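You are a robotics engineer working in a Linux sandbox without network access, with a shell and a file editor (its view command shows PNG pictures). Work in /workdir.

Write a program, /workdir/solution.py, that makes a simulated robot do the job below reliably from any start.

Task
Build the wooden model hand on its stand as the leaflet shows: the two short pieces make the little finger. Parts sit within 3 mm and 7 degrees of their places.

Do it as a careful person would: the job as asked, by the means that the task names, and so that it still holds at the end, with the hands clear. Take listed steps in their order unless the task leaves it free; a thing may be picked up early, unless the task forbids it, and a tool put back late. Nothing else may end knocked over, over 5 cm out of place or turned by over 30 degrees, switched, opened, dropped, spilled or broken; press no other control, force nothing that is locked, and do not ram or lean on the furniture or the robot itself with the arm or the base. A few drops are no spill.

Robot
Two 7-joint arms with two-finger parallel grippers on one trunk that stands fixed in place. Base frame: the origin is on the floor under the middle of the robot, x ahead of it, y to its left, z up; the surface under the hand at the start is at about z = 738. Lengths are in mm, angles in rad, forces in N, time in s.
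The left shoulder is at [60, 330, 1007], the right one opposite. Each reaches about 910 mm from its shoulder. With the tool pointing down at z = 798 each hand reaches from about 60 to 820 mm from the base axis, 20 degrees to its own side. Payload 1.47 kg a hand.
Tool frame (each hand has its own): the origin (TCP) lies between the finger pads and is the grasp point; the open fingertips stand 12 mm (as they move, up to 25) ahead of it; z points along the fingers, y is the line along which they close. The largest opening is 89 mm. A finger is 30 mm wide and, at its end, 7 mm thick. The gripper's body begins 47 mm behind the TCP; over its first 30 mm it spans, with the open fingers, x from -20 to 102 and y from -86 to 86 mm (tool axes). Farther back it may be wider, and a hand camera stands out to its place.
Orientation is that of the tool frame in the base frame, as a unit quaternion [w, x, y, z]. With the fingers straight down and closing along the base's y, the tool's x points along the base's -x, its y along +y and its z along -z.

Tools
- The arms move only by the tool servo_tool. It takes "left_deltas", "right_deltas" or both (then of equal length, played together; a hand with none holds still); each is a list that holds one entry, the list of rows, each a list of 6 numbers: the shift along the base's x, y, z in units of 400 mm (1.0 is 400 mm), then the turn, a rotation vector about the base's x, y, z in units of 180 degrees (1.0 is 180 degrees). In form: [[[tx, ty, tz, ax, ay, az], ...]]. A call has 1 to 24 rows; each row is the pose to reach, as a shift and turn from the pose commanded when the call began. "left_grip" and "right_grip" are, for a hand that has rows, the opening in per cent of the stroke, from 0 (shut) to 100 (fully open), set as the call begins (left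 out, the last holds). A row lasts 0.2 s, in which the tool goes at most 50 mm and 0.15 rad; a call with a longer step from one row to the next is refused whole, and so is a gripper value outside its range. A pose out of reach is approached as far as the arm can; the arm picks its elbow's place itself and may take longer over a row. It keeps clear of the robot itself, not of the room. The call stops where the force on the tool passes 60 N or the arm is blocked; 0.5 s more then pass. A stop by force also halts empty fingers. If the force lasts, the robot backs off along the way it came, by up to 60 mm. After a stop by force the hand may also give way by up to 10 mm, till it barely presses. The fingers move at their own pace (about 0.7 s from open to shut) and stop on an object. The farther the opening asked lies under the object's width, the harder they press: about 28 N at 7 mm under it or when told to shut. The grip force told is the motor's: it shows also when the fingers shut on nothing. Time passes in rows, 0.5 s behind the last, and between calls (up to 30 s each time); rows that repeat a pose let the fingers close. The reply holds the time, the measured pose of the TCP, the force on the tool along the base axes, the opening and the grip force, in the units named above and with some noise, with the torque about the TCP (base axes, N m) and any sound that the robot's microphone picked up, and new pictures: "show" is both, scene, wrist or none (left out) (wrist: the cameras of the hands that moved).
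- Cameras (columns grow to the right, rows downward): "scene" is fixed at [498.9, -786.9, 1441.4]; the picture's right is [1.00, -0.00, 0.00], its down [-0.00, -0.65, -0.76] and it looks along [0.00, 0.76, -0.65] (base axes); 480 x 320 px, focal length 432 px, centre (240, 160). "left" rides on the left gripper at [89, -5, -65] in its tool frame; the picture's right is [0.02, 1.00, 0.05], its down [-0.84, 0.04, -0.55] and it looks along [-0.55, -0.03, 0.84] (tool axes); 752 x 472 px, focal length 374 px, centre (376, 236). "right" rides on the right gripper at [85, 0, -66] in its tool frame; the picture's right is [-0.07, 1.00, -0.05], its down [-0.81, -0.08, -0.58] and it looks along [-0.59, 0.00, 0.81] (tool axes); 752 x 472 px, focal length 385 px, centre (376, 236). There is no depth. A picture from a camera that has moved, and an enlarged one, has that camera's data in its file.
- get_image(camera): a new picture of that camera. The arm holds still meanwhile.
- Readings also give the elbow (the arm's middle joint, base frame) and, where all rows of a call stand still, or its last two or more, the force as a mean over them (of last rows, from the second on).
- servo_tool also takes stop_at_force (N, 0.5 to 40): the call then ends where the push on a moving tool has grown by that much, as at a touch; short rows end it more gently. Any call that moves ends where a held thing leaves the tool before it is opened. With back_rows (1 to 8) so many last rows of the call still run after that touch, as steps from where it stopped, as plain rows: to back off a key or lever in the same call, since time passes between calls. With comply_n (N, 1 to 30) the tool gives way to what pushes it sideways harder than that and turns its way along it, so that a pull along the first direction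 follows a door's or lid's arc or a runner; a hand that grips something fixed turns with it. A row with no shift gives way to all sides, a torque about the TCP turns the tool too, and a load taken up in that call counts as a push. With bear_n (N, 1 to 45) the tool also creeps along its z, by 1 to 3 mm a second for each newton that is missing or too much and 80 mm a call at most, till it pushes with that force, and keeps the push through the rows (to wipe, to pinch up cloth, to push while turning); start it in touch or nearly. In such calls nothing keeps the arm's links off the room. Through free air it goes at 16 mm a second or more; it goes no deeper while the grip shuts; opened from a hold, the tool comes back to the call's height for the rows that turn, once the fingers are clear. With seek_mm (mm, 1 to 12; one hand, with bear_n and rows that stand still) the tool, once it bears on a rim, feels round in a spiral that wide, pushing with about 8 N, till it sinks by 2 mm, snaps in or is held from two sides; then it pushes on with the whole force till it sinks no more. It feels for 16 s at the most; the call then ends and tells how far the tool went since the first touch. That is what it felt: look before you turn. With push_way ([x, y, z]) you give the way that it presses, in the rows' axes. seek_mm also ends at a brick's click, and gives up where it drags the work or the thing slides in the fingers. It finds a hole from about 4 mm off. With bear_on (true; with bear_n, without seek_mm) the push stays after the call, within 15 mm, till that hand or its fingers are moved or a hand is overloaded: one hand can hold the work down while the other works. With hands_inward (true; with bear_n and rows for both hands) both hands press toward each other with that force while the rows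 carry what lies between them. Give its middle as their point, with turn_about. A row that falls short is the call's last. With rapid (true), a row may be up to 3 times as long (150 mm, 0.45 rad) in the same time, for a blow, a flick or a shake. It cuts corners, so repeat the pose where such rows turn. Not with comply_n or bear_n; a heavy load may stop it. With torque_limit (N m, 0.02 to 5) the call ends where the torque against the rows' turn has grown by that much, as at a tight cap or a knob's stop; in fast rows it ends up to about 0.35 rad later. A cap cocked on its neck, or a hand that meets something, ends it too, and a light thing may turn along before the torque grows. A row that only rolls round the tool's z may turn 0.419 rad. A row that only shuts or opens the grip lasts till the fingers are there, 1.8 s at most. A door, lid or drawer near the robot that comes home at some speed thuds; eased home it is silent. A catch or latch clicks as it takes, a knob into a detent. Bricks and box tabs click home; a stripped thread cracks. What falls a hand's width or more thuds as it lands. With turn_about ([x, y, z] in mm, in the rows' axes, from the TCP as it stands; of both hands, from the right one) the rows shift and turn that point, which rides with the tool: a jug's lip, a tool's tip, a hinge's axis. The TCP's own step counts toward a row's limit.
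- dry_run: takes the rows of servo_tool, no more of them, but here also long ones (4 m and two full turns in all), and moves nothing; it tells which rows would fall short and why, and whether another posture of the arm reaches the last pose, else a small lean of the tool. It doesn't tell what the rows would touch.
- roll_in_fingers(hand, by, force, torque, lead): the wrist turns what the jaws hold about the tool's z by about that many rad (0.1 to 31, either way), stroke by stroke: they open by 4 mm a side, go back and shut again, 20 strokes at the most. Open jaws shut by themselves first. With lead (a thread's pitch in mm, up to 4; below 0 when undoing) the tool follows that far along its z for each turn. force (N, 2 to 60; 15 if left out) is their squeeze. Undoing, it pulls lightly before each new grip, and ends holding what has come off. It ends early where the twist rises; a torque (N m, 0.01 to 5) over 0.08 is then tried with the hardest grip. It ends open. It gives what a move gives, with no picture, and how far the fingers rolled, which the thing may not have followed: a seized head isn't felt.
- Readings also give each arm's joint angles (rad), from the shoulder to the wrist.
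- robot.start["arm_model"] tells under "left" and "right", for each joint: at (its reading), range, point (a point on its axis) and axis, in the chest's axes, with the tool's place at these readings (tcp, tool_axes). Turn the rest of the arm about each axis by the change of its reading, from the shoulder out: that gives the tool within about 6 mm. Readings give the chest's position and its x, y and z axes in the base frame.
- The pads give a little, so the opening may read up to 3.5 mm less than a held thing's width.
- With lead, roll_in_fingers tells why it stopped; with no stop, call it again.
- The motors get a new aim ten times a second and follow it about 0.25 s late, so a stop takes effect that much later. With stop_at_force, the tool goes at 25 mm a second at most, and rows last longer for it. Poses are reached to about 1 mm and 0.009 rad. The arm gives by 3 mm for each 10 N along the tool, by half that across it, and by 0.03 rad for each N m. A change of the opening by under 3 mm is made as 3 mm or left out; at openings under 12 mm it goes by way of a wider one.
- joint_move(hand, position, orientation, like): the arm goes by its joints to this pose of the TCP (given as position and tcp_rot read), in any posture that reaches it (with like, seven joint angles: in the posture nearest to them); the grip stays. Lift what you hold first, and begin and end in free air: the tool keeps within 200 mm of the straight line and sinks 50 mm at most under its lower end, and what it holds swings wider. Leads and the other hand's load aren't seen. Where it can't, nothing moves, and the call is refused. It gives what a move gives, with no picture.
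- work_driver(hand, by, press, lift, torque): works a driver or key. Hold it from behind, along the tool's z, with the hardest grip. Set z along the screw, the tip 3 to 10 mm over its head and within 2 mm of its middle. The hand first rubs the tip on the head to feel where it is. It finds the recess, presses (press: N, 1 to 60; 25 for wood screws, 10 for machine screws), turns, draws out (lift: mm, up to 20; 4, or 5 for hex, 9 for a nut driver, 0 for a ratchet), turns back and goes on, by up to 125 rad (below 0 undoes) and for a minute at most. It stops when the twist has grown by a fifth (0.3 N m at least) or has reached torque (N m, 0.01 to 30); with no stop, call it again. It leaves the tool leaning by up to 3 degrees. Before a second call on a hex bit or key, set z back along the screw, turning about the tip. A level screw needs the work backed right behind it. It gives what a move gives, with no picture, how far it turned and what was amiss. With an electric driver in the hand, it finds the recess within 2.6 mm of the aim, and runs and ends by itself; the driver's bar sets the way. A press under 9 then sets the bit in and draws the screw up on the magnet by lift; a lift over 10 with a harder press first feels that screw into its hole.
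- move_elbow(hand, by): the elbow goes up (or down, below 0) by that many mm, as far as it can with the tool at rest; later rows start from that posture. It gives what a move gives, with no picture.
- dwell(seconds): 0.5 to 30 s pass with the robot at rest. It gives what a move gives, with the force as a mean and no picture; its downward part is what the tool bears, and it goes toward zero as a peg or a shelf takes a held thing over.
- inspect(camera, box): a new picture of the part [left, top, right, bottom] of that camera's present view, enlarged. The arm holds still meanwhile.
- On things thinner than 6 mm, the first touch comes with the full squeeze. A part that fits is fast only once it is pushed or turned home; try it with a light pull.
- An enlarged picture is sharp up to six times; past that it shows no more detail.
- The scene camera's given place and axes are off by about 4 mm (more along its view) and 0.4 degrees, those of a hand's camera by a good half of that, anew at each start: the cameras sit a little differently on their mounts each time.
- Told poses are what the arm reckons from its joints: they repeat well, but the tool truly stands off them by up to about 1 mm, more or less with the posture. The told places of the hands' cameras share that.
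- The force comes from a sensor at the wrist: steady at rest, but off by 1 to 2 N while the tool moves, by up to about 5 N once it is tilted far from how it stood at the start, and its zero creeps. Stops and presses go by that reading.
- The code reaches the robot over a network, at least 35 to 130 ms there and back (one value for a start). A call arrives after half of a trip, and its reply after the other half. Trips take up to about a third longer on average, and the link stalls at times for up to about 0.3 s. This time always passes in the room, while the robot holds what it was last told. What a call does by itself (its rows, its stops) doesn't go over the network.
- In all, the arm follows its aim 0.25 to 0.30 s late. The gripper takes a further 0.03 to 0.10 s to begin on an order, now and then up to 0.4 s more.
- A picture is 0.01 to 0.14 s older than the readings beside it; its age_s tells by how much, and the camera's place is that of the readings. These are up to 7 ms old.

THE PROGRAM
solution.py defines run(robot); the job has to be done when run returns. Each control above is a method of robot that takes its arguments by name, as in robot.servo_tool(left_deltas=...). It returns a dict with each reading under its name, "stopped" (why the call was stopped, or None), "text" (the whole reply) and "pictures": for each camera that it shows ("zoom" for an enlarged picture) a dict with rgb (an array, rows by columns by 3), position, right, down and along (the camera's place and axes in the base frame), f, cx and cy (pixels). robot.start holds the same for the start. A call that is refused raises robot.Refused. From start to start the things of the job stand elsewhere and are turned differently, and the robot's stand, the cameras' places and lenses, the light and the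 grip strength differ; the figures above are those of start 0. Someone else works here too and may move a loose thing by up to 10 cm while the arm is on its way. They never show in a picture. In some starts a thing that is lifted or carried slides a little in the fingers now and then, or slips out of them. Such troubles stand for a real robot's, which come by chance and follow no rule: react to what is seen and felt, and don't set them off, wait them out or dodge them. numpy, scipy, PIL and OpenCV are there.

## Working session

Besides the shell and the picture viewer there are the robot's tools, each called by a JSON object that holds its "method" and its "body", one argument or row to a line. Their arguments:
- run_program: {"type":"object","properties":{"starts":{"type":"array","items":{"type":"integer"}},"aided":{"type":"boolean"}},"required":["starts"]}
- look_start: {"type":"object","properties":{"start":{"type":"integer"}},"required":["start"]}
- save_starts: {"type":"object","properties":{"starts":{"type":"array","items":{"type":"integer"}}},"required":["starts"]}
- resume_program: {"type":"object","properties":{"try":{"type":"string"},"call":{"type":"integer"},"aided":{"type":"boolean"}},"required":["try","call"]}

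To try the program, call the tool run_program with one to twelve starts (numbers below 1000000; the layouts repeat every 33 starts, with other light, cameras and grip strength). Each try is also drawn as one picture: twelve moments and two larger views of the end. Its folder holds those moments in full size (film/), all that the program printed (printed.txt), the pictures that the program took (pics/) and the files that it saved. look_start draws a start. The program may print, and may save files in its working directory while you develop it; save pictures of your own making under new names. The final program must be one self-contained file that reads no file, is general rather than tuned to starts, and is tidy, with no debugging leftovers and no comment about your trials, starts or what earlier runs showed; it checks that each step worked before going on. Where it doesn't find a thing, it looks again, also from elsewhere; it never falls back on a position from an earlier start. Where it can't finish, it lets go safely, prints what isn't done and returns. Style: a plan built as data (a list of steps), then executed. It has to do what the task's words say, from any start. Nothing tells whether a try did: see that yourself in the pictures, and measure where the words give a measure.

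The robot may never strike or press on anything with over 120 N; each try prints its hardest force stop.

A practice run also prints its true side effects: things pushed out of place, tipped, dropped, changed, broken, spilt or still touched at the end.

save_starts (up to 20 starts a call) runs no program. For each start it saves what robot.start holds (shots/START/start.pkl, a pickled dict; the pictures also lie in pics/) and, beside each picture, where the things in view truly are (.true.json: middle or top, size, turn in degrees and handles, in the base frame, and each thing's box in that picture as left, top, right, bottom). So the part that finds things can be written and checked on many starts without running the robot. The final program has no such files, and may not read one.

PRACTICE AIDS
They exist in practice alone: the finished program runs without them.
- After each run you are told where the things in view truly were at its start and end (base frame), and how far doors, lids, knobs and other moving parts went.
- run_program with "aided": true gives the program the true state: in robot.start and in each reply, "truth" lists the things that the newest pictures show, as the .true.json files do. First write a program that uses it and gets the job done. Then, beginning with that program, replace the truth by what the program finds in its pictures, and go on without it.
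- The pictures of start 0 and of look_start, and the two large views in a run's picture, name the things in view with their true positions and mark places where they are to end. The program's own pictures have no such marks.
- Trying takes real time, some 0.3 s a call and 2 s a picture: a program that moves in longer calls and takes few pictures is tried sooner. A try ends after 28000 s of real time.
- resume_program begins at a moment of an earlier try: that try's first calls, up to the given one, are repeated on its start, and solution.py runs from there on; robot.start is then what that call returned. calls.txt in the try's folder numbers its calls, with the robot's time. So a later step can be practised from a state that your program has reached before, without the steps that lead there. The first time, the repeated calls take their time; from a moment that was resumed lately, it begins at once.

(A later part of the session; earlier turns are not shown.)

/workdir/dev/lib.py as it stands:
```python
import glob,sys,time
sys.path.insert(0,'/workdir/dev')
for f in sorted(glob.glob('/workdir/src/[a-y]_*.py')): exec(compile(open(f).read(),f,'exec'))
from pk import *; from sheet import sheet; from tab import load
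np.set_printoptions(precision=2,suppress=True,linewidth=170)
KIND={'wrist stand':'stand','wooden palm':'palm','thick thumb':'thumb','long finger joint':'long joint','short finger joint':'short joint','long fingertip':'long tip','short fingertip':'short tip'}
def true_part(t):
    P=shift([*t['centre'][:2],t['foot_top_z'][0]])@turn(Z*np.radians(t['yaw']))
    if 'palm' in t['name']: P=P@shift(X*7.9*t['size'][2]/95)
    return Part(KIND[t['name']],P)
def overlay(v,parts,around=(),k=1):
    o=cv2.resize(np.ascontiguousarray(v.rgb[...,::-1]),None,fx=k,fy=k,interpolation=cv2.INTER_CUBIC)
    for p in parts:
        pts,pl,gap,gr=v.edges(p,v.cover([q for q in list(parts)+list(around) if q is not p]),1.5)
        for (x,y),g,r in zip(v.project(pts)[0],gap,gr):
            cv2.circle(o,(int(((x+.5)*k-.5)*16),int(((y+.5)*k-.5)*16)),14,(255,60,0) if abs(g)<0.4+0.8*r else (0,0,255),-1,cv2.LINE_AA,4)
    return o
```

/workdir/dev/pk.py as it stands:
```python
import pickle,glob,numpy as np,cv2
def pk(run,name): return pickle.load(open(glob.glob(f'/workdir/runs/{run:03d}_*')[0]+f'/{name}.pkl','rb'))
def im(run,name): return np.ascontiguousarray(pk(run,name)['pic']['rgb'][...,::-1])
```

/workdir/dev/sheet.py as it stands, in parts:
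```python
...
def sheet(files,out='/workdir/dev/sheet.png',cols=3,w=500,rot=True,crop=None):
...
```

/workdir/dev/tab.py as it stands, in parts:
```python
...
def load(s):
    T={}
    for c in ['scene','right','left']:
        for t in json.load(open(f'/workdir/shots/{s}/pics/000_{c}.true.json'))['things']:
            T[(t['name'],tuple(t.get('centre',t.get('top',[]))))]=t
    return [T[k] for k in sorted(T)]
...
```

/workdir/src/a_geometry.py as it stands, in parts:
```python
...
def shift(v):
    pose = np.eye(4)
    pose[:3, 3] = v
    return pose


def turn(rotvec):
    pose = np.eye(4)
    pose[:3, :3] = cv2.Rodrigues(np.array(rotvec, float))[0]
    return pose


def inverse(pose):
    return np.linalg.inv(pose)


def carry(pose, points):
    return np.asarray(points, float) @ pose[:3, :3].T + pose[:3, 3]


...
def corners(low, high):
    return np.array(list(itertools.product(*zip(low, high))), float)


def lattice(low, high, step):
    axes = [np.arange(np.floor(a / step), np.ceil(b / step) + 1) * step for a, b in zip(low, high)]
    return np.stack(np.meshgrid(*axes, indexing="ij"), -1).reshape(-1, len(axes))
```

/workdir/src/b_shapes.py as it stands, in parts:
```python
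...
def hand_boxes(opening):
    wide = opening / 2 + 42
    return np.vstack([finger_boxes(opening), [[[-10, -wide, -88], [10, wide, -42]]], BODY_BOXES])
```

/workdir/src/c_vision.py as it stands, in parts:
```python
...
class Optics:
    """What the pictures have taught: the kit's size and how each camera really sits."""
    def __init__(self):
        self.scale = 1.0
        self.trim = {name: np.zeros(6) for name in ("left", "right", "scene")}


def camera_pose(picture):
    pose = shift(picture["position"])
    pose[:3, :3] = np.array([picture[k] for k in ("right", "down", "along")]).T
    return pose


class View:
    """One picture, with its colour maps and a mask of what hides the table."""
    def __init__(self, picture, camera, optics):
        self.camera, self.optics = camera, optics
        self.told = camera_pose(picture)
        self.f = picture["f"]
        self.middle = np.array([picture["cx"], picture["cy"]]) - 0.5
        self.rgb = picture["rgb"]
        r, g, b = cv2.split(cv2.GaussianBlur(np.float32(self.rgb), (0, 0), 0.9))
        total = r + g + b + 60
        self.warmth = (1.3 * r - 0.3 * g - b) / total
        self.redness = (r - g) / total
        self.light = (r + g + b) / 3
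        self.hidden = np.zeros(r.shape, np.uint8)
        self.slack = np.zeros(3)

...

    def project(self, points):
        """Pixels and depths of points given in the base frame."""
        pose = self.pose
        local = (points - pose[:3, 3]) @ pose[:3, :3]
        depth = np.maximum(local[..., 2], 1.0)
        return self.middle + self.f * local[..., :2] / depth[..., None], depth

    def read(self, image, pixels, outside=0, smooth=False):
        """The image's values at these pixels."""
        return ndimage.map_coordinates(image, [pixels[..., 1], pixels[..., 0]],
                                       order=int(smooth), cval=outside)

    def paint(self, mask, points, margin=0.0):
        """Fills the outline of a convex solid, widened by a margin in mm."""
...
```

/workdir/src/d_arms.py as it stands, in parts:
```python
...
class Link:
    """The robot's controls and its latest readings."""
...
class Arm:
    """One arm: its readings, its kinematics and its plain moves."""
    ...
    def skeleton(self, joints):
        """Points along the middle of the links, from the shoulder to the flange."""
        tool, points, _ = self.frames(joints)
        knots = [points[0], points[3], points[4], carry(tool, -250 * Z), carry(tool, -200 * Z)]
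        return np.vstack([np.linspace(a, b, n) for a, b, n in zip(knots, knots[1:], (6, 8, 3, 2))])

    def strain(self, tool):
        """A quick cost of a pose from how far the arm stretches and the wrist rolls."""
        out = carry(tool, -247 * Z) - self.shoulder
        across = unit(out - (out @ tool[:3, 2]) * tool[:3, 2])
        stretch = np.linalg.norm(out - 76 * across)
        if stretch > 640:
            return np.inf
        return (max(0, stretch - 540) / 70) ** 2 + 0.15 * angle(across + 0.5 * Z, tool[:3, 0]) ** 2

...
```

{"method": "run_program", "body": {
  "starts": [155,156,157,158,159,160,161,162,163,164],
  "aided": true
}}

```text
start 155: the program ran to its end; ended at 35 s after 26 calls; force stops 0; side effects: none; picture: runs/014_start155/film.png
truly, at the start (base frame, mm): wrist stand middle [666.0, -207.0, 770.0], turned -170.0 degrees; wooden palm middle [817.0, -24.0, 787.0], turned 126.0 degrees; long finger joint middle [320.0, 114.0, 762.0], turned 88.0 degrees; long fingertip middle [514.0, 257.0, 763.0], turned 106.0 degrees; long finger joint middle [671.0, 81.0, 762.0], turned 101.0 degrees; long fingertip middle [414.0, 40.0, 775.0], turned 128.0 degrees; long finger joint middle [316.0, 58.0, 762.0], turned -11.0 degrees; long fingertip middle [451.0, 149.0, 775.0], turned -166.0 degrees; short finger joint middle [566.0, -110.0, 756.0], turned -158.0 degrees; short fingertip middle [493.0, -68.0, 756.0], turned -88.0 degrees; thick thumb middle [465.0, -9.0, 767.0], turned -77.0 degrees; peg board middle [451.0, 143.0, 747.0], turned -43.0 degrees; leaflet middle [776.0, 236.0, 868.0], turned -51.0 degrees
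truly, at the end (base frame, mm): wrist stand middle [666.0, -207.0, 770.0], turned -170.0 degrees; wooden palm middle [817.0, -24.0, 787.0], turned 126.0 degrees; long finger joint middle [320.0, 114.0, 762.0], turned 88.0 degrees; long fingertip middle [514.0, 257.0, 763.0], turned 106.0 degrees; long finger joint middle [671.0, 81.0, 762.0], turned 101.0 degrees; long fingertip middle [414.0, 40.0, 775.0], turned 128.0 degrees; long finger joint middle [316.0, 58.0, 762.0], turned -11.0 degrees; long fingertip middle [451.0, 149.0, 775.0], turned -166.0 degrees; short finger joint middle [566.0, -110.0, 756.0], turned -158.0 degrees; short fingertip middle [493.0, -68.0, 756.0], turned -88.0 degrees; thick thumb middle [465.0, -9.0, 767.0], turned -77.0 degrees; door lever middle [482.0, 771.0, 1018.0], turned to -0.0 degrees (shut 0.0, open 40.0)
truly, parts that move: door lever turns from 0 (shut) to 40 (open) degrees: -0 at the start, -0 to -0 on the way, -0 at the end

start 156: the program ran to its end; ended at 32 s after 24 calls; force stops 0; side effects: none; picture: runs/014_start156/film.png
truly, at the start (base frame, mm): wrist stand middle [620.0, 200.0, 776.0], turned 151.0 degrees; wooden palm middle [818.0, 147.0, 792.0], turned 150.0 degrees; long finger joint middle [543.0, 80.0, 769.0], turned -81.0 degrees; long fingertip middle [451.0, 318.0, 769.0], turned -119.0 degrees; long finger joint middle [341.0, 213.0, 769.0], turned -33.0 degrees; long fingertip middle [576.0, 274.0, 769.0], turned 169.0 degrees; long finger joint middle [393.0, 234.0, 769.0], turned -134.0 degrees; long fingertip middle [453.0, 364.0, 769.0], turned 74.0 degrees; short finger joint middle [483.0, 121.0, 763.0], turned 98.0 degrees; short fingertip middle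 [739.0, 69.0, 763.0], turned 137.0 degrees; thick thumb middle [649.0, 12.0, 773.0], turned -108.0 degrees; peg board middle [485.0, 249.0, 755.0], turned -31.0 degrees; leaflet middle [774.0, 365.0, 879.0], turned -30.0 degrees
truly, at the end (base frame, mm): wrist stand middle [620.0, 200.0, 776.0], turned 151.0 degrees; wooden palm middle [818.0, 147.0, 792.0], turned 150.0 degrees; long finger joint middle [543.0, 80.0, 769.0], turned -81.0 degrees; long fingertip middle [451.0, 318.0, 769.0], turned -119.0 degrees; long finger joint middle [341.0, 213.0, 769.0], turned -33.0 degrees; long fingertip middle [576.0, 274.0, 769.0], turned 169.0 degrees; long finger joint middle [393.0, 234.0, 769.0], turned -134.0 degrees; long fingertip middle [453.0, 364.0, 769.0], turned 74.0 degrees; short finger joint middle [483.0, 121.0, 763.0], turned 98.0 degrees; short fingertip middle [739.0, 69.0, 763.0], turned 137.0 degrees; thick thumb middle [649.0, 12.0, 773.0], turned -108.0 degrees; light switch rocker middle [735.0, 626.0, 1199.0], turned to 7.0 degrees (shut -7.0, open 7.0); peg board middle [485.0, 249.0, 755.0], turned -31.0 degrees; door lever middle [401.0, 870.0, 1026.0], turned to -0.0 degrees (shut 0.0, open 40.0); leaflet middle [774.0, 365.0, 879.0], turned -30.0 degrees
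truly, parts that move: light switch rocker turns from -7 (shut) to 7 (open) degrees: 7 at the start, 7 to 7 on the way, 7 at the end; door lever turns from 0 (shut) to 40 (open) degrees: -0 at the start, -0 to -0 on the way, -0 at the end

start 157: the program ran to its end; ended at 36 s after 28 calls; force stops 0; side effects: none; picture: runs/014_start157/film.png
truly, at the start (base frame, mm): wrist stand middle [700.0, 2.0, 763.0], turned -120.0 degrees; wooden palm middle [578.0, -174.0, 780.0], turned 121.0 degrees; long finger joint middle [540.0, 4.0, 756.0], turned 6.0 degrees; long fingertip middle [786.0, -90.0, 757.0], turned -149.0 degrees; long finger joint middle [562.0, 208.0, 756.0], turned 21.0 degrees; long fingertip middle [564.0, -87.0, 757.0], turned -35.0 degrees; long finger joint middle [403.0, -11.0, 756.0], turned 131.0 degrees; long fingertip middle [458.0, -52.0, 757.0], turned -69.0 degrees; short finger joint middle [609.0, 229.0, 750.0], turned -25.0 degrees; short fingertip middle [578.0, -13.0, 751.0], turned 85.0 degrees; thick thumb middle [674.0, -167.0, 760.0], turned 114.0 degrees; peg board middle [544.0, 92.0, 742.0], turned -56.0 degrees; grooved post middle [785.0, -375.0, 815.0], turned -50.0 degrees
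truly, at the end (base frame, mm): wrist stand middle [700.0, 2.0, 763.0], turned -120.0 degrees; wooden palm middle [578.0, -174.0, 780.0], turned 121.0 degrees; long finger joint middle [540.0, 4.0, 756.0], turned 6.0 degrees; long fingertip middle [786.0, -90.0, 757.0], turned -149.0 degrees; long finger joint middle [562.0, 208.0, 756.0], turned 21.0 degrees; long fingertip middle [564.0, -87.0, 757.0], turned -35.0 degrees; long finger joint middle [403.0, -11.0, 756.0], turned 131.0 degrees; long fingertip middle [458.0, -52.0, 757.0], turned -69.0 degrees; short finger joint middle [609.0, 229.0, 750.0], turned -25.0 degrees; short fingertip middle [578.0, -13.0, 751.0], turned 85.0 degrees; thick thumb middle [674.0, -167.0, 760.0], turned 114.0 degrees; door lever middle [735.0, 688.0, 1013.0], turned to -0.0 degrees (shut 0.0, open 40.0); peep sight middle [711.0, -450.0, 755.0], turned -67.0 degrees; grooved post middle [785.0, -375.0, 815.0], turned -50.0 degrees
truly, parts that move: door lever turns from 0 (shut) to 40 (open) degrees: -0 at the start, -0 to -0 on the way, -0 at the end

start 158: the program ran to its end; ended at 40 s after 30 calls; force stops 0; side effects: none; picture: runs/014_start158/film.png
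truly, at the start (base frame, mm): wrist stand middle [700.0, -47.0, 783.0], turned 154.0 degrees; wooden palm middle [719.0, -201.0, 801.0], turned -74.0 degrees; long finger joint middle [593.0, 114.0, 788.0], turned -91.0 degrees; long fingertip middle [519.0, 163.0, 776.0], turned -13.0 degrees; long finger joint middle [710.0, 79.0, 775.0], turned 13.0 degrees; long fingertip middle [517.0, 112.0, 789.0], turned 83.0 degrees; long finger joint middle [523.0, -137.0, 775.0], turned -160.0 degrees; long fingertip middle [510.0, -84.0, 776.0], turned -97.0 degrees; short finger joint middle [767.0, 20.0, 768.0], turned -89.0 degrees; short fingertip middle [435.0, 18.0, 782.0], turned -19.0 degrees; thick thumb middle [657.0, -173.0, 779.0], turned 112.0 degrees; peg board middle [532.0, 58.0, 760.0], turned -59.0 degrees
truly, at the end (base frame, mm): wrist stand middle [700.0, -47.0, 783.0], turned 154.0 degrees; wooden palm middle [719.0, -201.0, 801.0], turned -74.0 degrees; long finger joint middle [593.0, 114.0, 788.0], turned -91.0 degrees; long fingertip middle [519.0, 163.0, 776.0], turned -13.0 degrees; long finger joint middle [710.0, 79.0, 775.0], turned 13.0 degrees; long fingertip middle [517.0, 112.0, 789.0], turned 83.0 degrees; long finger joint middle [523.0, -137.0, 775.0], turned -160.0 degrees; long fingertip middle [510.0, -84.0, 776.0], turned -97.0 degrees; short finger joint middle [767.0, 20.0, 768.0], turned -89.0 degrees; short fingertip middle [435.0, 18.0, 782.0], turned -19.0 degrees; thick thumb middle [657.0, -173.0, 779.0], turned 112.0 degrees; door lever middle [684.0, 673.0, 1030.0], turned to -0.0 degrees (shut 0.0, open 40.0)
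truly, parts that move: door lever turns from 0 (shut) to 40 (open) degrees: -0 at the start, -0 to -0 on the way, -0 at the end

start 159: the program ran to its end; ended at 35 s after 25 calls; force stops 0; side effects: none; picture: runs/014_start159/film.png
truly, at the start (base frame, mm): wrist stand middle [575.0, 240.0, 780.0], turned -40.0 degrees; wooden palm middle [720.0, 61.0, 797.0], turned -125.0 degrees; long finger joint middle [405.0, 447.0, 773.0], turned 17.0 degrees; long fingertip middle [682.0, 152.0, 774.0], turned -162.0 degrees; long finger joint middle [470.0, 172.0, 773.0], turned -49.0 degrees; long fingertip middle [330.0, 231.0, 774.0], turned -103.0 degrees; long finger joint middle [387.0, 249.0, 785.0], turned 156.0 degrees; long fingertip middle [614.0, 68.0, 774.0], turned -58.0 degrees; short finger joint middle [538.0, 350.0, 767.0], turned 87.0 degrees; short fingertip middle [303.0, 279.0, 767.0], turned -167.0 degrees; thick thumb middle [485.0, 139.0, 777.0], turned -24.0 degrees; peg board middle [434.0, 327.0, 758.0], turned -32.0 degrees; leaflet middle [743.0, 462.0, 883.0], turned -29.0 degrees
truly, at the end (base frame, mm): wrist stand middle [575.0, 240.0, 780.0], turned -40.0 degrees; wooden palm middle [720.0, 61.0, 797.0], turned -125.0 degrees; long finger joint middle [405.0, 447.0, 773.0], turned 17.0 degrees; long fingertip middle [682.0, 152.0, 774.0], turned -162.0 degrees; long finger joint middle [470.0, 172.0, 773.0], turned -49.0 degrees; long fingertip middle [330.0, 231.0, 774.0], turned -103.0 degrees; long finger joint middle [387.0, 249.0, 785.0], turned 156.0 degrees; long fingertip middle [614.0, 68.0, 774.0], turned -58.0 degrees; short finger joint middle [538.0, 350.0, 767.0], turned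 87.0 degrees; short fingertip middle [303.0, 279.0, 767.0], turned -167.0 degrees; thick thumb middle [485.0, 139.0, 777.0], turned -24.0 degrees; peg board middle [434.0, 327.0, 758.0], turned -32.0 degrees; light switch rocker middle [690.0, 701.0, 1201.0], turned to 7.0 degrees (shut -7.0, open 7.0); leaflet middle [743.0, 462.0, 883.0], turned -29.0 degrees
truly, parts that move: light switch rocker turns from -7 (shut) to 7 (open) degrees: 7 at the start, 7 to 7 on the way, 7 at the end

start 160: the program ran to its end; ended at 40 s after 27 calls; force stops 0; side effects: none; picture: runs/014_start160/film.png
truly, at the start (base frame, mm): wrist stand middle [716.0, -100.0, 771.0], turned 77.0 degrees; wooden palm middle [717.0, -372.0, 787.0], turned 86.0 degrees; long finger joint middle [624.0, -279.0, 764.0], turned -159.0 degrees; long fingertip middle [572.0, -101.0, 765.0], turned 139.0 degrees; long finger joint middle [444.0, -84.0, 764.0], turned -21.0 degrees; long fingertip middle [598.0, 174.0, 765.0], turned -6.0 degrees; long finger joint middle [745.0, -214.0, 764.0], turned -126.0 degrees; long fingertip middle [628.0, 117.0, 765.0], turned 24.0 degrees; short finger joint middle [693.0, -308.0, 758.0], turned 174.0 degrees; short fingertip middle [501.0, -72.0, 770.0], turned -165.0 degrees; thick thumb middle [584.0, -187.0, 768.0], turned 51.0 degrees; peg board middle [539.0, 15.0, 750.0], turned -52.0 degrees
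truly, at the end (base frame, mm): wrist stand middle [716.0, -100.0, 771.0], turned 77.0 degrees; wooden palm middle [717.0, -372.0, 787.0], turned 86.0 degrees; long finger joint middle [624.0, -279.0, 764.0], turned -159.0 degrees; long fingertip middle [572.0, -101.0, 765.0], turned 139.0 degrees; long finger joint middle [444.0, -84.0, 764.0], turned -21.0 degrees; long fingertip middle [598.0, 174.0, 765.0], turned -6.0 degrees; long finger joint middle [745.0, -214.0, 764.0], turned -126.0 degrees; long fingertip middle [628.0, 117.0, 765.0], turned 24.0 degrees; short finger joint middle [693.0, -308.0, 758.0], turned 174.0 degrees; short fingertip middle [501.0, -72.0, 770.0], turned -165.0 degrees; thick thumb middle [584.0, -187.0, 768.0], turned 51.0 degrees; door lever middle [650.0, 640.0, 1022.0], turned to -0.0 degrees (shut 0.0, open 40.0); door middle [453.0, 851.0, 1000.0], turned to 0.0 degrees (shut 0.0, open 100.0)
truly, parts that move: door turns from 0 (shut) to 100 (open) degrees: 0 at the start, 0 to 0 on the way, 0 at the end; door lever turns from 0 (shut) to 40 (open) degrees: -0 at the start, -0 to -0 on the way, -0 at the end

start 161: the program ran to its end; ended at 36 s after 27 calls; force stops 0; side effects: none; picture: runs/014_start161/film.png
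truly, at the start (base frame, mm): wrist stand middle [586.0, 7.0, 775.0], turned 141.0 degrees; wooden palm middle [717.0, -214.0, 791.0], turned -159.0 degrees; long finger joint middle [684.0, -9.0, 768.0], turned -91.0 degrees; long fingertip middle [455.0, -45.0, 769.0], turned -165.0 degrees; long finger joint middle [615.0, -101.0, 768.0], turned 30.0 degrees; long fingertip middle [549.0, -96.0, 769.0], turned -32.0 degrees; long finger joint middle [569.0, -131.0, 768.0], turned -49.0 degrees; long fingertip middle [331.0, 130.0, 769.0], turned -150.0 degrees; short finger joint middle [566.0, 245.0, 774.0], turned -56.0 degrees; short fingertip middle [522.0, 258.0, 774.0], turned -133.0 degrees; thick thumb middle [823.0, -83.0, 772.0], turned -177.0 degrees; peg board middle [516.0, 228.0, 754.0], turned -49.0 degrees; grooved post middle [804.0, -252.0, 828.0], turned -46.0 degrees
truly, at the end (base frame, mm): wrist stand middle [586.0, 7.0, 775.0], turned 141.0 degrees; wooden palm middle [717.0, -214.0, 791.0], turned -159.0 degrees; long finger joint middle [684.0, -9.0, 768.0], turned -91.0 degrees; long fingertip middle [455.0, -45.0, 769.0], turned -165.0 degrees; long finger joint middle [615.0, -101.0, 768.0], turned 30.0 degrees; long fingertip middle [549.0, -96.0, 769.0], turned -32.0 degrees; long finger joint middle [569.0, -131.0, 768.0], turned -49.0 degrees; long fingertip middle [331.0, 130.0, 769.0], turned -150.0 degrees; short finger joint middle [566.0, 245.0, 774.0], turned -56.0 degrees; short fingertip middle [522.0, 258.0, 774.0], turned -133.0 degrees; thick thumb middle [823.0, -83.0, 772.0], turned -177.0 degrees; door lever middle [494.0, 746.0, 1026.0], turned to -0.0 degrees (shut 0.0, open 40.0); peg board middle [516.0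, 228.0, 754.0], turned -49.0 degrees; peep sight middle [729.0, -358.0, 766.0], turned -61.0 degrees
truly, parts that move: door lever turns from 0 (shut) to 40 (open) degrees: -0 at the start, -0 to -0 on the way, -0 at the end

start 162: the program ran to its end; ended at 39 s after 27 calls; force stops 0; side effects: none; picture: runs/014_start162/film.png
truly, at the start (base frame, mm): wrist stand middle [534.0, -98.0, 767.0], turned -75.0 degrees; wooden palm middle [527.0, -229.0, 784.0], turned 29.0 degrees; long finger joint middle [577.0, 98.0, 772.0], turned -45.0 degrees; long fingertip middle [351.0, 195.0, 761.0], turned -39.0 degrees; long finger joint middle [445.0, 131.0, 772.0], turned 124.0 degrees; long fingertip middle [351.0, 115.0, 761.0], turned -72.0 degrees; long finger joint middle [453.0, 173.0, 772.0], turned 167.0 degrees; long fingertip middle [479.0, 53.0, 761.0], turned 15.0 degrees; short finger joint middle [351.0, -188.0, 754.0], turned 107.0 degrees; short fingertip middle [308.0, 178.0, 755.0], turned -45.0 degrees; thick thumb middle [400.0, -182.0, 764.0], turned 96.0 degrees; grooved post middle [465.0, -390.0, 819.0], turned -95.0 degrees; grooved post middle [527.0, -396.0, 819.0], turned -95.0 degrees; post holder middle [527.0, -396.0, 747.0], turned -95.0 degrees; sight stem middle [588.0, -401.0, 768.0], turned -95.0 degrees; peg board middle [488.0, 132.0, 746.0], turned -83.0 degrees
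truly, at the end (base frame, mm): wrist stand middle [534.0, -98.0, 767.0], turned -75.0 degrees; wooden palm middle [527.0, -229.0, 784.0], turned 29.0 degrees; long finger joint middle [577.0, 98.0, 772.0], turned -45.0 degrees; long fingertip middle [351.0, 195.0, 761.0], turned -39.0 degrees; long finger joint middle [445.0, 131.0, 772.0], turned 124.0 degrees; long fingertip middle [351.0, 115.0, 761.0], turned -72.0 degrees; long finger joint middle [453.0, 173.0, 772.0], turned 167.0 degrees; long fingertip middle [479.0, 53.0, 761.0], turned 15.0 degrees; short finger joint middle [351.0, -188.0, 754.0], turned 107.0 degrees; short fingertip middle [308.0, 178.0, 755.0], turned -45.0 degrees; thick thumb middle [400.0, -182.0, 764.0], turned 96.0 degrees; grooved post middle [465.0, -390.0, 819.0], turned -95.0 degrees; grooved post middle [527.0, -396.0, 819.0], turned -95.0 degrees; peep sight middle [356.0, -486.0, 759.0], turned -74.0 degrees; post holder middle [527.0, -396.0, 747.0], turned -95.0 degrees; sight stem middle [588.0, -401.0, 768.0], turned -95.0 degrees
truly, parts that move: light switch rocker turns from -7 (shut) to 7 (open) degrees: 7 at the start, 7 to 7 on the way, 7 at the end

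start 163: the program ran to its end; ended at 47 s after 29 calls; force stops 0; side effects: none; picture: runs/014_start163/film.png
truly, at the start (base frame, mm): wrist stand middle [367.0, 166.0, 770.0], turned -137.0 degrees; wooden palm middle [858.0, 142.0, 788.0], turned 53.0 degrees; long finger joint middle [697.0, 255.0, 762.0], turned 57.0 degrees; long fingertip middle [550.0, 89.0, 763.0], turned -6.0 degrees; long finger joint middle [514.0, 167.0, 762.0], turned 58.0 degrees; long fingertip middle [420.0, 382.0, 763.0], turned -74.0 degrees; long finger joint middle [536.0, 224.0, 762.0], turned -44.0 degrees; long fingertip middle [734.0, 200.0, 763.0], turned 122.0 degrees; short finger joint middle [511.0, 477.0, 756.0], turned -115.0 degrees; short fingertip middle [643.0, 63.0, 757.0], turned 82.0 degrees; thick thumb middle [542.0, 329.0, 780.0], turned -154.0 degrees; peg board middle [470.0, 324.0, 747.0], turned -32.0 degrees; door lever middle [437.0, 919.0, 1018.0], turned to -0.0 degrees (shut 0.0, open 40.0)
truly, at the end (base frame, mm): wrist stand middle [367.0, 166.0, 770.0], turned -137.0 degrees; wooden palm middle [858.0, 142.0, 788.0], turned 53.0 degrees; long finger joint middle [697.0, 255.0, 762.0], turned 57.0 degrees; long fingertip middle [550.0, 89.0, 763.0], turned -6.0 degrees; long finger joint middle [514.0, 167.0, 762.0], turned 58.0 degrees; long fingertip middle [420.0, 382.0, 763.0], turned -74.0 degrees; long finger joint middle [536.0, 224.0, 762.0], turned -44.0 degrees; long fingertip middle [734.0, 200.0, 763.0], turned 122.0 degrees; short finger joint middle [511.0, 477.0, 756.0], turned -115.0 degrees; short fingertip middle [643.0, 63.0, 757.0], turned 82.0 degrees; thick thumb middle [542.0,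 329.0, 780.0], turned -154.0 degrees; peg board middle [470.0, 324.0, 747.0], turned -32.0 degrees; leaflet middle [790.0, 424.0, 864.0], turned -29.0 degrees
truly, parts that move: door lever turns from 0 (shut) to 40 (open) degrees: -0 at the start, -0 to -0 on the way, -0 at the end

start 164: the program ran to its end; ended at 40 s after 28 calls; force stops 0; side effects: none; picture: runs/014_start164/film.png
truly, at the start (base frame, mm): wrist stand middle [591.0, -113.0, 771.0], turned -160.0 degrees; wooden palm middle [368.0, -216.0, 787.0], turned 93.0 degrees; long finger joint middle [443.0, -43.0, 763.0], turned 119.0 degrees; long fingertip middle [545.0, 34.0, 776.0], turned 161.0 degrees; long finger joint middle [419.0, 126.0, 763.0], turned 151.0 degrees; long fingertip middle [503.0, 89.0, 776.0], turned -170.0 degrees; long finger joint middle [605.0, 173.0, 763.0], turned -94.0 degrees; long fingertip middle [378.0, -99.0, 764.0], turned 32.0 degrees; short finger joint middle [540.0, 187.0, 757.0], turned 8.0 degrees; short fingertip middle [584.0, 54.0, 770.0], turned 124.0 degrees; thick thumb middle [578.0, -249.0, 768.0], turned 54.0 degrees; grooved post middle [450.0, -341.0, 823.0], turned -156.0 degrees; grooved post middle [475.0, -397.0, 823.0], turned -156.0 degrees; post holder middle [475.0, -397.0, 751.0], turned -156.0 degrees; sight stem middle [501.0, -454.0, 772.0], turned -156.0 degrees; peg board middle [572.0, 40.0, 750.0], turned -113.0 degrees
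truly, at the end (base frame, mm): wrist stand middle [591.0, -113.0, 771.0], turned -160.0 degrees; wooden palm middle [368.0, -216.0, 787.0], turned 93.0 degrees; long finger joint middle [443.0, -43.0, 763.0], turned 119.0 degrees; long fingertip middle [545.0, 34.0, 776.0], turned 161.0 degrees; long finger joint middle [419.0, 126.0, 763.0], turned 151.0 degrees; long fingertip middle [503.0, 89.0, 776.0], turned -170.0 degrees; long finger joint middle [605.0, 173.0, 763.0], turned -94.0 degrees; long fingertip middle [378.0, -99.0, 764.0], turned 32.0 degrees; short finger joint middle [540.0, 187.0, 757.0], turned 8.0 degrees; short fingertip middle [584.0, 54.0, 770.0], turned 124.0 degrees; thick thumb middle [578.0, -249.0, 768.0], turned 54.0 degrees; grooved post middle [450.0, -341.0, 823.0], turned -156.0 degrees; grooved post middle [475.0, -397.0, 823.0], turned -156.0 degrees; sight stem middle [501.0, -454.0, 772.0], turned -156.0 degrees; peep sight middle [335.0, -377.0, 763.0], turned -60.0 degrees; post holder middle [475.0, -397.0, 751.0], turned -156.0 degrees
```

```bash
cd /workdir
python3 - <<'EOF'
s=open('src/d_arms.py').read()
s=s.replace('''    def strain(self, tool):''','''    def hulls(self):
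        """Convex solids that enclose the arm as it stands, each with a margin."""
        hand = [(carry(self.pose, corners(*box)), 1.0 if i < 2 else 3.0)
                for i, box in enumerate(hand_boxes(self.opening))]
        bones = self.skeleton(self.joints)
        return hand + [(bones[i:i + 2], 62.0) for i in range(len(bones) - 1)]

    def strain(self, tool):''')
open('src/d_arms.py','w').write(s)
EOF
cat >> dev/lib.py <<'EOF'
class _R: pass
def survey_data(L):
    S=pickle.load(open(glob.glob(f'/workdir/runs/01[1-4]_start{132+L}/survey.pkl')[0],'rb'))
    r=_R(); r.start={**S[0][2],'pictures':{n:p for n,p,_ in S[:3]}}
    link=Link(r); arms={n:Arm(link,n) for n in('left','right')}; op=Optics(); views=[]; T={}
    for n,p,rd in S:
        link.readings=rd; v=View(p,n,op)
        for a in arms.values():
            for h,m in a.hulls(): v.paint(v.hidden,h,m)
        views.append(v)
        for t in rd.get('truth') or []:
            if 'centre' in t: T[(t['name'],round(t['centre'][0]/15),round(t['centre'][1]/15))]=t
    U=[]
    for t in T.values():
        if not any(u['name']==t['name'] and np.linalg.norm(np.subtract(u['centre'],t['centre']))<12 for u in U): U.append(t)
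    return views,U,arms
EOF
cat > dev/t1.py <<'EOF'
exec(open('/workdir/dev/lib.py').read())
ims=[]
for L,ks in ((1,(3,5,8)),(9,(1,4,7)),(15,(0,2,9)),(22,(3,6,10))):
    views,T,arms=survey_data(L)
    for k in ks:
        v=views[k]
        wood=(v.warmth>0.07)&(v.redness>-0.008); mat=(v.redness<-0.016)&~wood
        o=np.ascontiguousarray(v.rgb[...,::-1]); c=np.full_like(o,128); c[wood]=(0,140,255); c[mat]=(0,120,0)
        o=np.where(v.hidden[...,None]>0,o//2+np.uint8([100,0,0]),o//2+c//2); ims.append(o)
sheet(ims,cols=3,w=520,rot=False)
EOF
python3 dev/t1.py
```

```text
(no output)
```

View /workdir/dev/sheet.png

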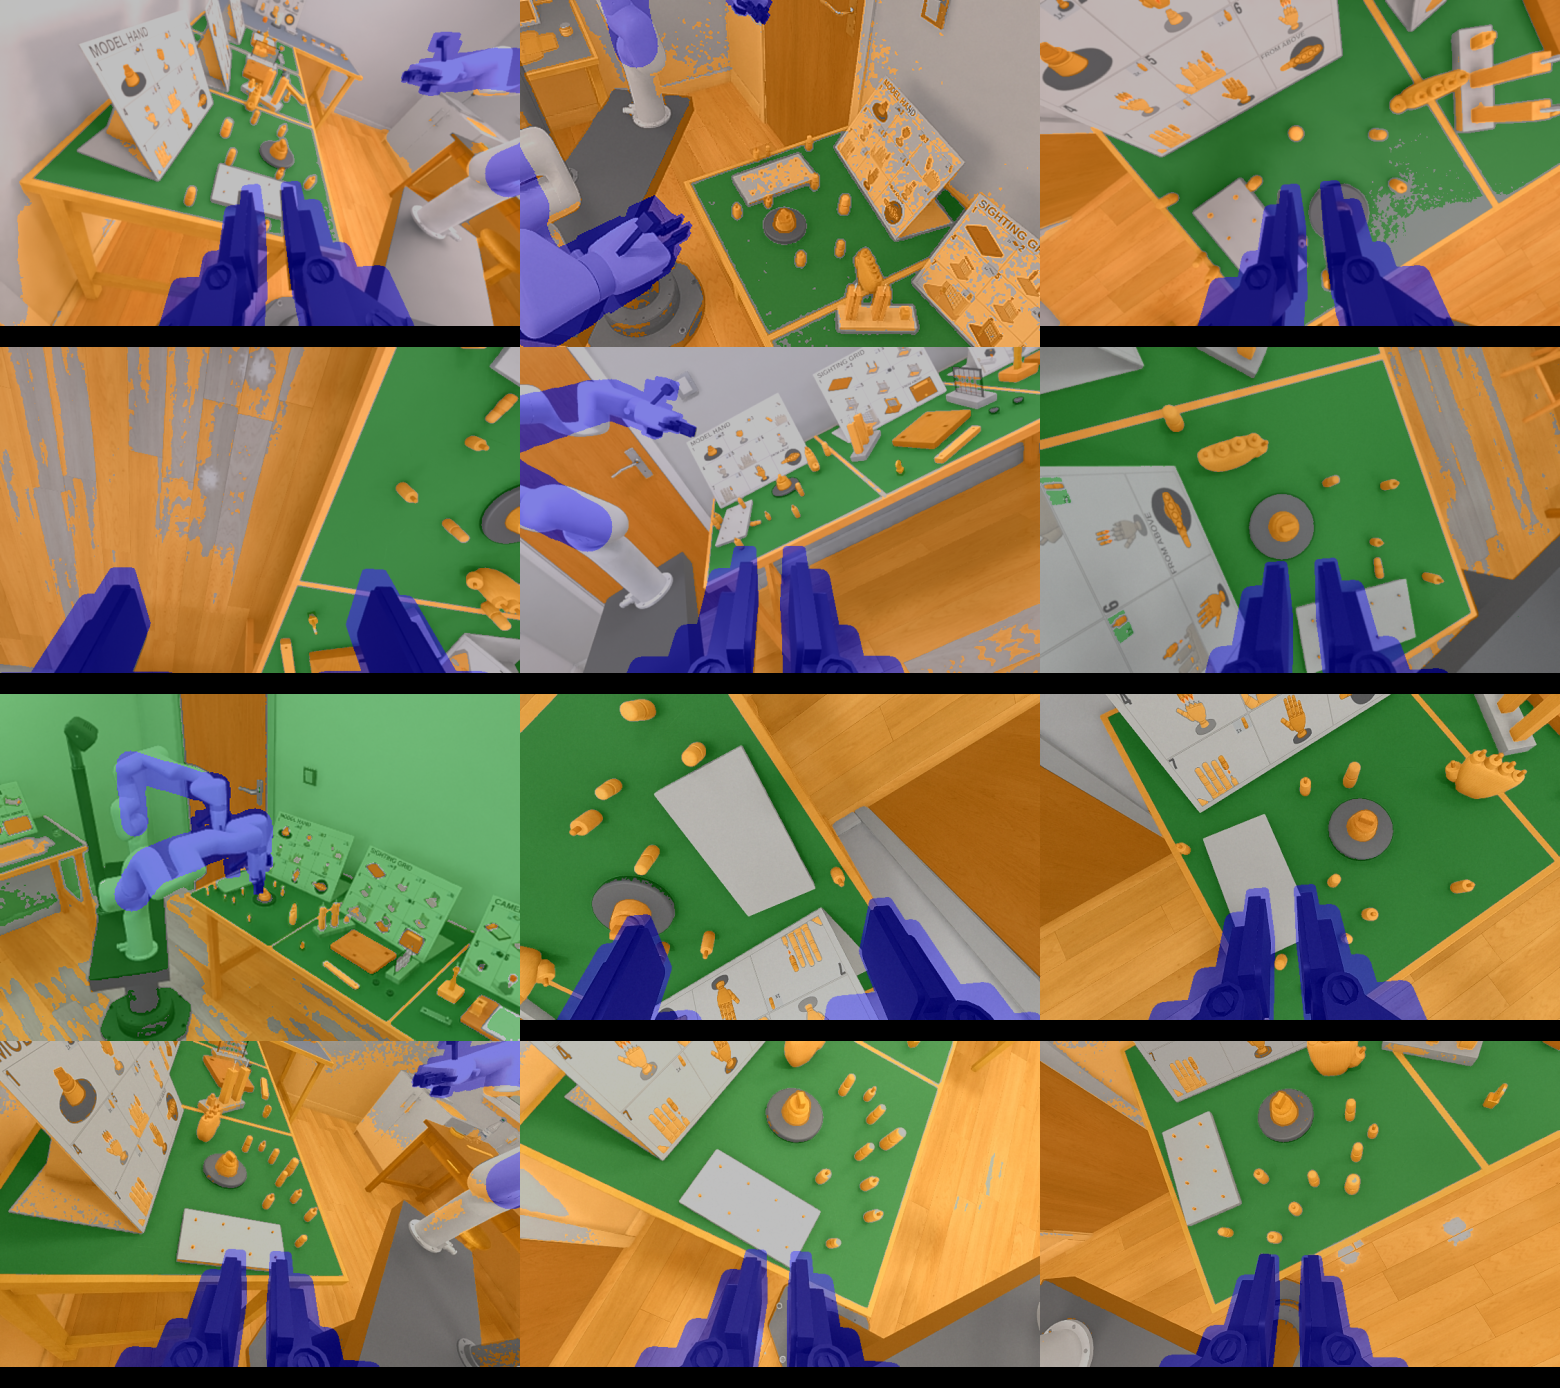

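```bash
cd /workdir && cat > dev/t1.py <<'EOF'
exec(open('/workdir/dev/lib.py').read())
rows=[]
def ch(px): px=np.float32(px)+1; return np.log(px[...,[0,2]]/px[...,1:2])
for L in range(33):
    views,T,arms=survey_data(L)
    b=[t for t in T if t['name']=='peg board'][0]
    P=carry(shift([*b['centre'][:2],b['foot_top_z'][0]+12])@turn(Z*np.radians(b['yaw'])),lattice([-36,-84,0],[36,84,0],6))
    for k,v in enumerate(views):
        px=v.project(P)[0]; ok=v.read(v.hidden,px,1)==0
        if ok.mean()<0.3: continue
        im=cv2.blur(np.float32(v.rgb),(3,3)); col=np.stack([v.read(im[...,c],px[ok]) for c in range(3)],1)
        if np.median(col.max(1))>245: continue
        t=np.median(ch(col),0)
        s=im[::4,::4]; h=v.hidden[::4,::4]>0
        e1=np.median(ch(s[h]),0) if h.sum()>50 else [0,0]
        l=s.min(2); br=s[l>np.percentile(l,95)]; e2=np.median(ch(br),0) if len(br) else [0,0]
        rows.append([L,k,v.camera=='scene',*t,*e1,*e2])
r=np.array(rows)
for sc in (0,1):
    q=r[r[:,2]==sc]; t=q[:,3:5]
    print(len(q),'cast',t.mean(0),t.std(0),t.min(0),t.max(0))
    for e in (q[:,5:7],q[:,7:9]): d=t-e; print('   ',d.mean(0).round(3).tolist(),d.std(0).round(3).tolist(),np.abs(d).max(0))
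EOF
python3 dev/t1.py
```

```text
244 cast [ 0.02 -0.02] [0.04 0.05] [-0.06 -0.14] [0.12 0.11]
    [-0.02, -0.01] [0.026, 0.035] [0.15 0.19]
    [0.009, -0.009] [0.022, 0.02] [0.1  0.09]
62 cast [ 0.03 -0.01] [0.06 0.04] [-0.12 -0.11] [0.12 0.08]
    [0.009, -0.031] [0.022, 0.02] [0.11 0.15]
    [0.013, -0.015] [0.03, 0.024] [0.11 0.08]
```

```bash
cd /workdir && python3 - <<'EOF'
s=open('src/c_vision.py').read()
s=s.replace('''        self.trim = {name: np.zeros(6) for name in ("left", "right", "scene")}
''','''        self.trim = {name: np.zeros(6) for name in ("left", "right", "scene")}
        self.gains = {name: np.ones(3) for name in self.trim}

    def balance(self, camera, rgb):
        """Takes the brightest things in a whole picture as white."""
        pixels = cv2.blur(np.float32(rgb), (3, 3))[::4, ::4].reshape(-1, 3) + 1
        white = np.median(pixels[pixels.min(1) >= np.percentile(pixels.min(1), 95)], 0)
        self.gains[camera] = np.clip(white[1] / white, 0.9, 1.1)
''')
s=s.replace('''np.float32(self.rgb), (0, 0), 0.9''','''np.float32(self.rgb * optics.gains[camera]), (0, 0), 0.9''')
s=s.replace('''    def project(self, points):''','''    def stuffs(self):
        """Masks of wood, of the green mat, and of other pale and dark things."""
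        wood = (self.warmth > 0.065) & (self.redness > -0.01)
        mat = (self.redness < -0.014) & ~wood
        dark = self.light < 0.5 * np.percentile(self.light, 98)
        other = ~wood & ~mat
        masks = np.dstack([wood, mat, other & ~dark, other & dark])
        return np.float32(masks & (self.hidden == 0)[..., None])

    def project(self, points):''')
open('src/c_vision.py','w').write(s)
s=open('dev/lib.py').read()
s=s.replace("link.readings=rd; v=","link.readings=rd; op.balance(n,p['rgb']); v=")
open('dev/lib.py','w').write(s)
EOF
cat > src/e_survey.py <<'EOF'
# ------------------------------------------------- finding what is on the table

WOOD, MAT, PALE, DARK = range(4)
CELL = 4.0
GRID_LOW = np.array([180.0, -600.0])
GRID_SIZE = (220, 350)


def slice_of(views, stuffs, z):
    """For each cell of a level plane, the share of the views that show each stuff there."""
    plane = np.array([[0, CELL, GRID_LOW[0]], [CELL, 0, GRID_LOW[1]], [0, 0, z], [0, 0, 1]])
    counts = 0
    for view, masks in zip(views, stuffs):
        lens = np.array([[view.f, 0, view.middle[0]], [0, view.f, view.middle[1]], [0, 0, 1]])
        counts += cv2.warpPerspective(masks, lens @ inverse(view.pose)[:3] @ plane, GRID_SIZE[::-1],
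                                      flags=cv2.INTER_LINEAR | cv2.WARP_INVERSE_MAP)
    seen = counts.sum(2, keepdims=True)
    return counts / np.maximum(seen, 1) * (seen > 2.5)


def table_height(views, guess):
    """The height at which the views agree best on where the mat shows."""
    stuffs = [view.stuffs() for view in views]
    heights = guess + np.arange(-36, 37, 2.0)
    mats = [slice_of(views, stuffs, z)[..., MAT] for z in heights]
    return heights[np.argmax([np.sum(np.square(np.gradient(mat))) for mat in mats])]


EOF
cat > dev/t1.py <<'EOF'
exec(open('/workdir/dev/lib.py').read())
ims=[];o=[]
for L in range(33):
    views,T,arms=survey_data(L); hv=[v for v in views if v.camera!='scene']
    z0=[t for t in T if t['name']=='wooden palm'][0]['foot_top_z'][0]
    t=time.time(); z=table_height(hv,738); o.append(z-z0)
    if L in (1,9,18,21):
        st=[v.stuffs() for v in hv]; V=np.array([slice_of(hv,st,z+h) for h in np.arange(0,100,4.)])
        solid=np.clip(V[...,WOOD]*2.5-1.5-2.5*V[...,MAT],0,1)
        col=np.array([[0,140,255],[0,120,0],[255,255,255],[80,40,40]])
        ims+=[np.uint8(V[0]@col),cv2.applyColorMap(np.uint8(np.clip(solid[1:15].sum(0)*18,0,255)),cv2.COLORMAP_INFERNO)]
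print(np.array(o),time.time()-t)
sheet(ims,cols=2,w=700,rot=True)
EOF
python3 dev/t1.py
```

```text
[ 2.  1.  4. -1.  2.  4. -1.  2.  1.  4. -3.  0.  0.  3.  5. -1.  7.  4.  1.  1.  2. -2.  1. -2.  4. -1. -1.  1.  3.  3.  1.  3.  0.] 0.6912763118743896
```

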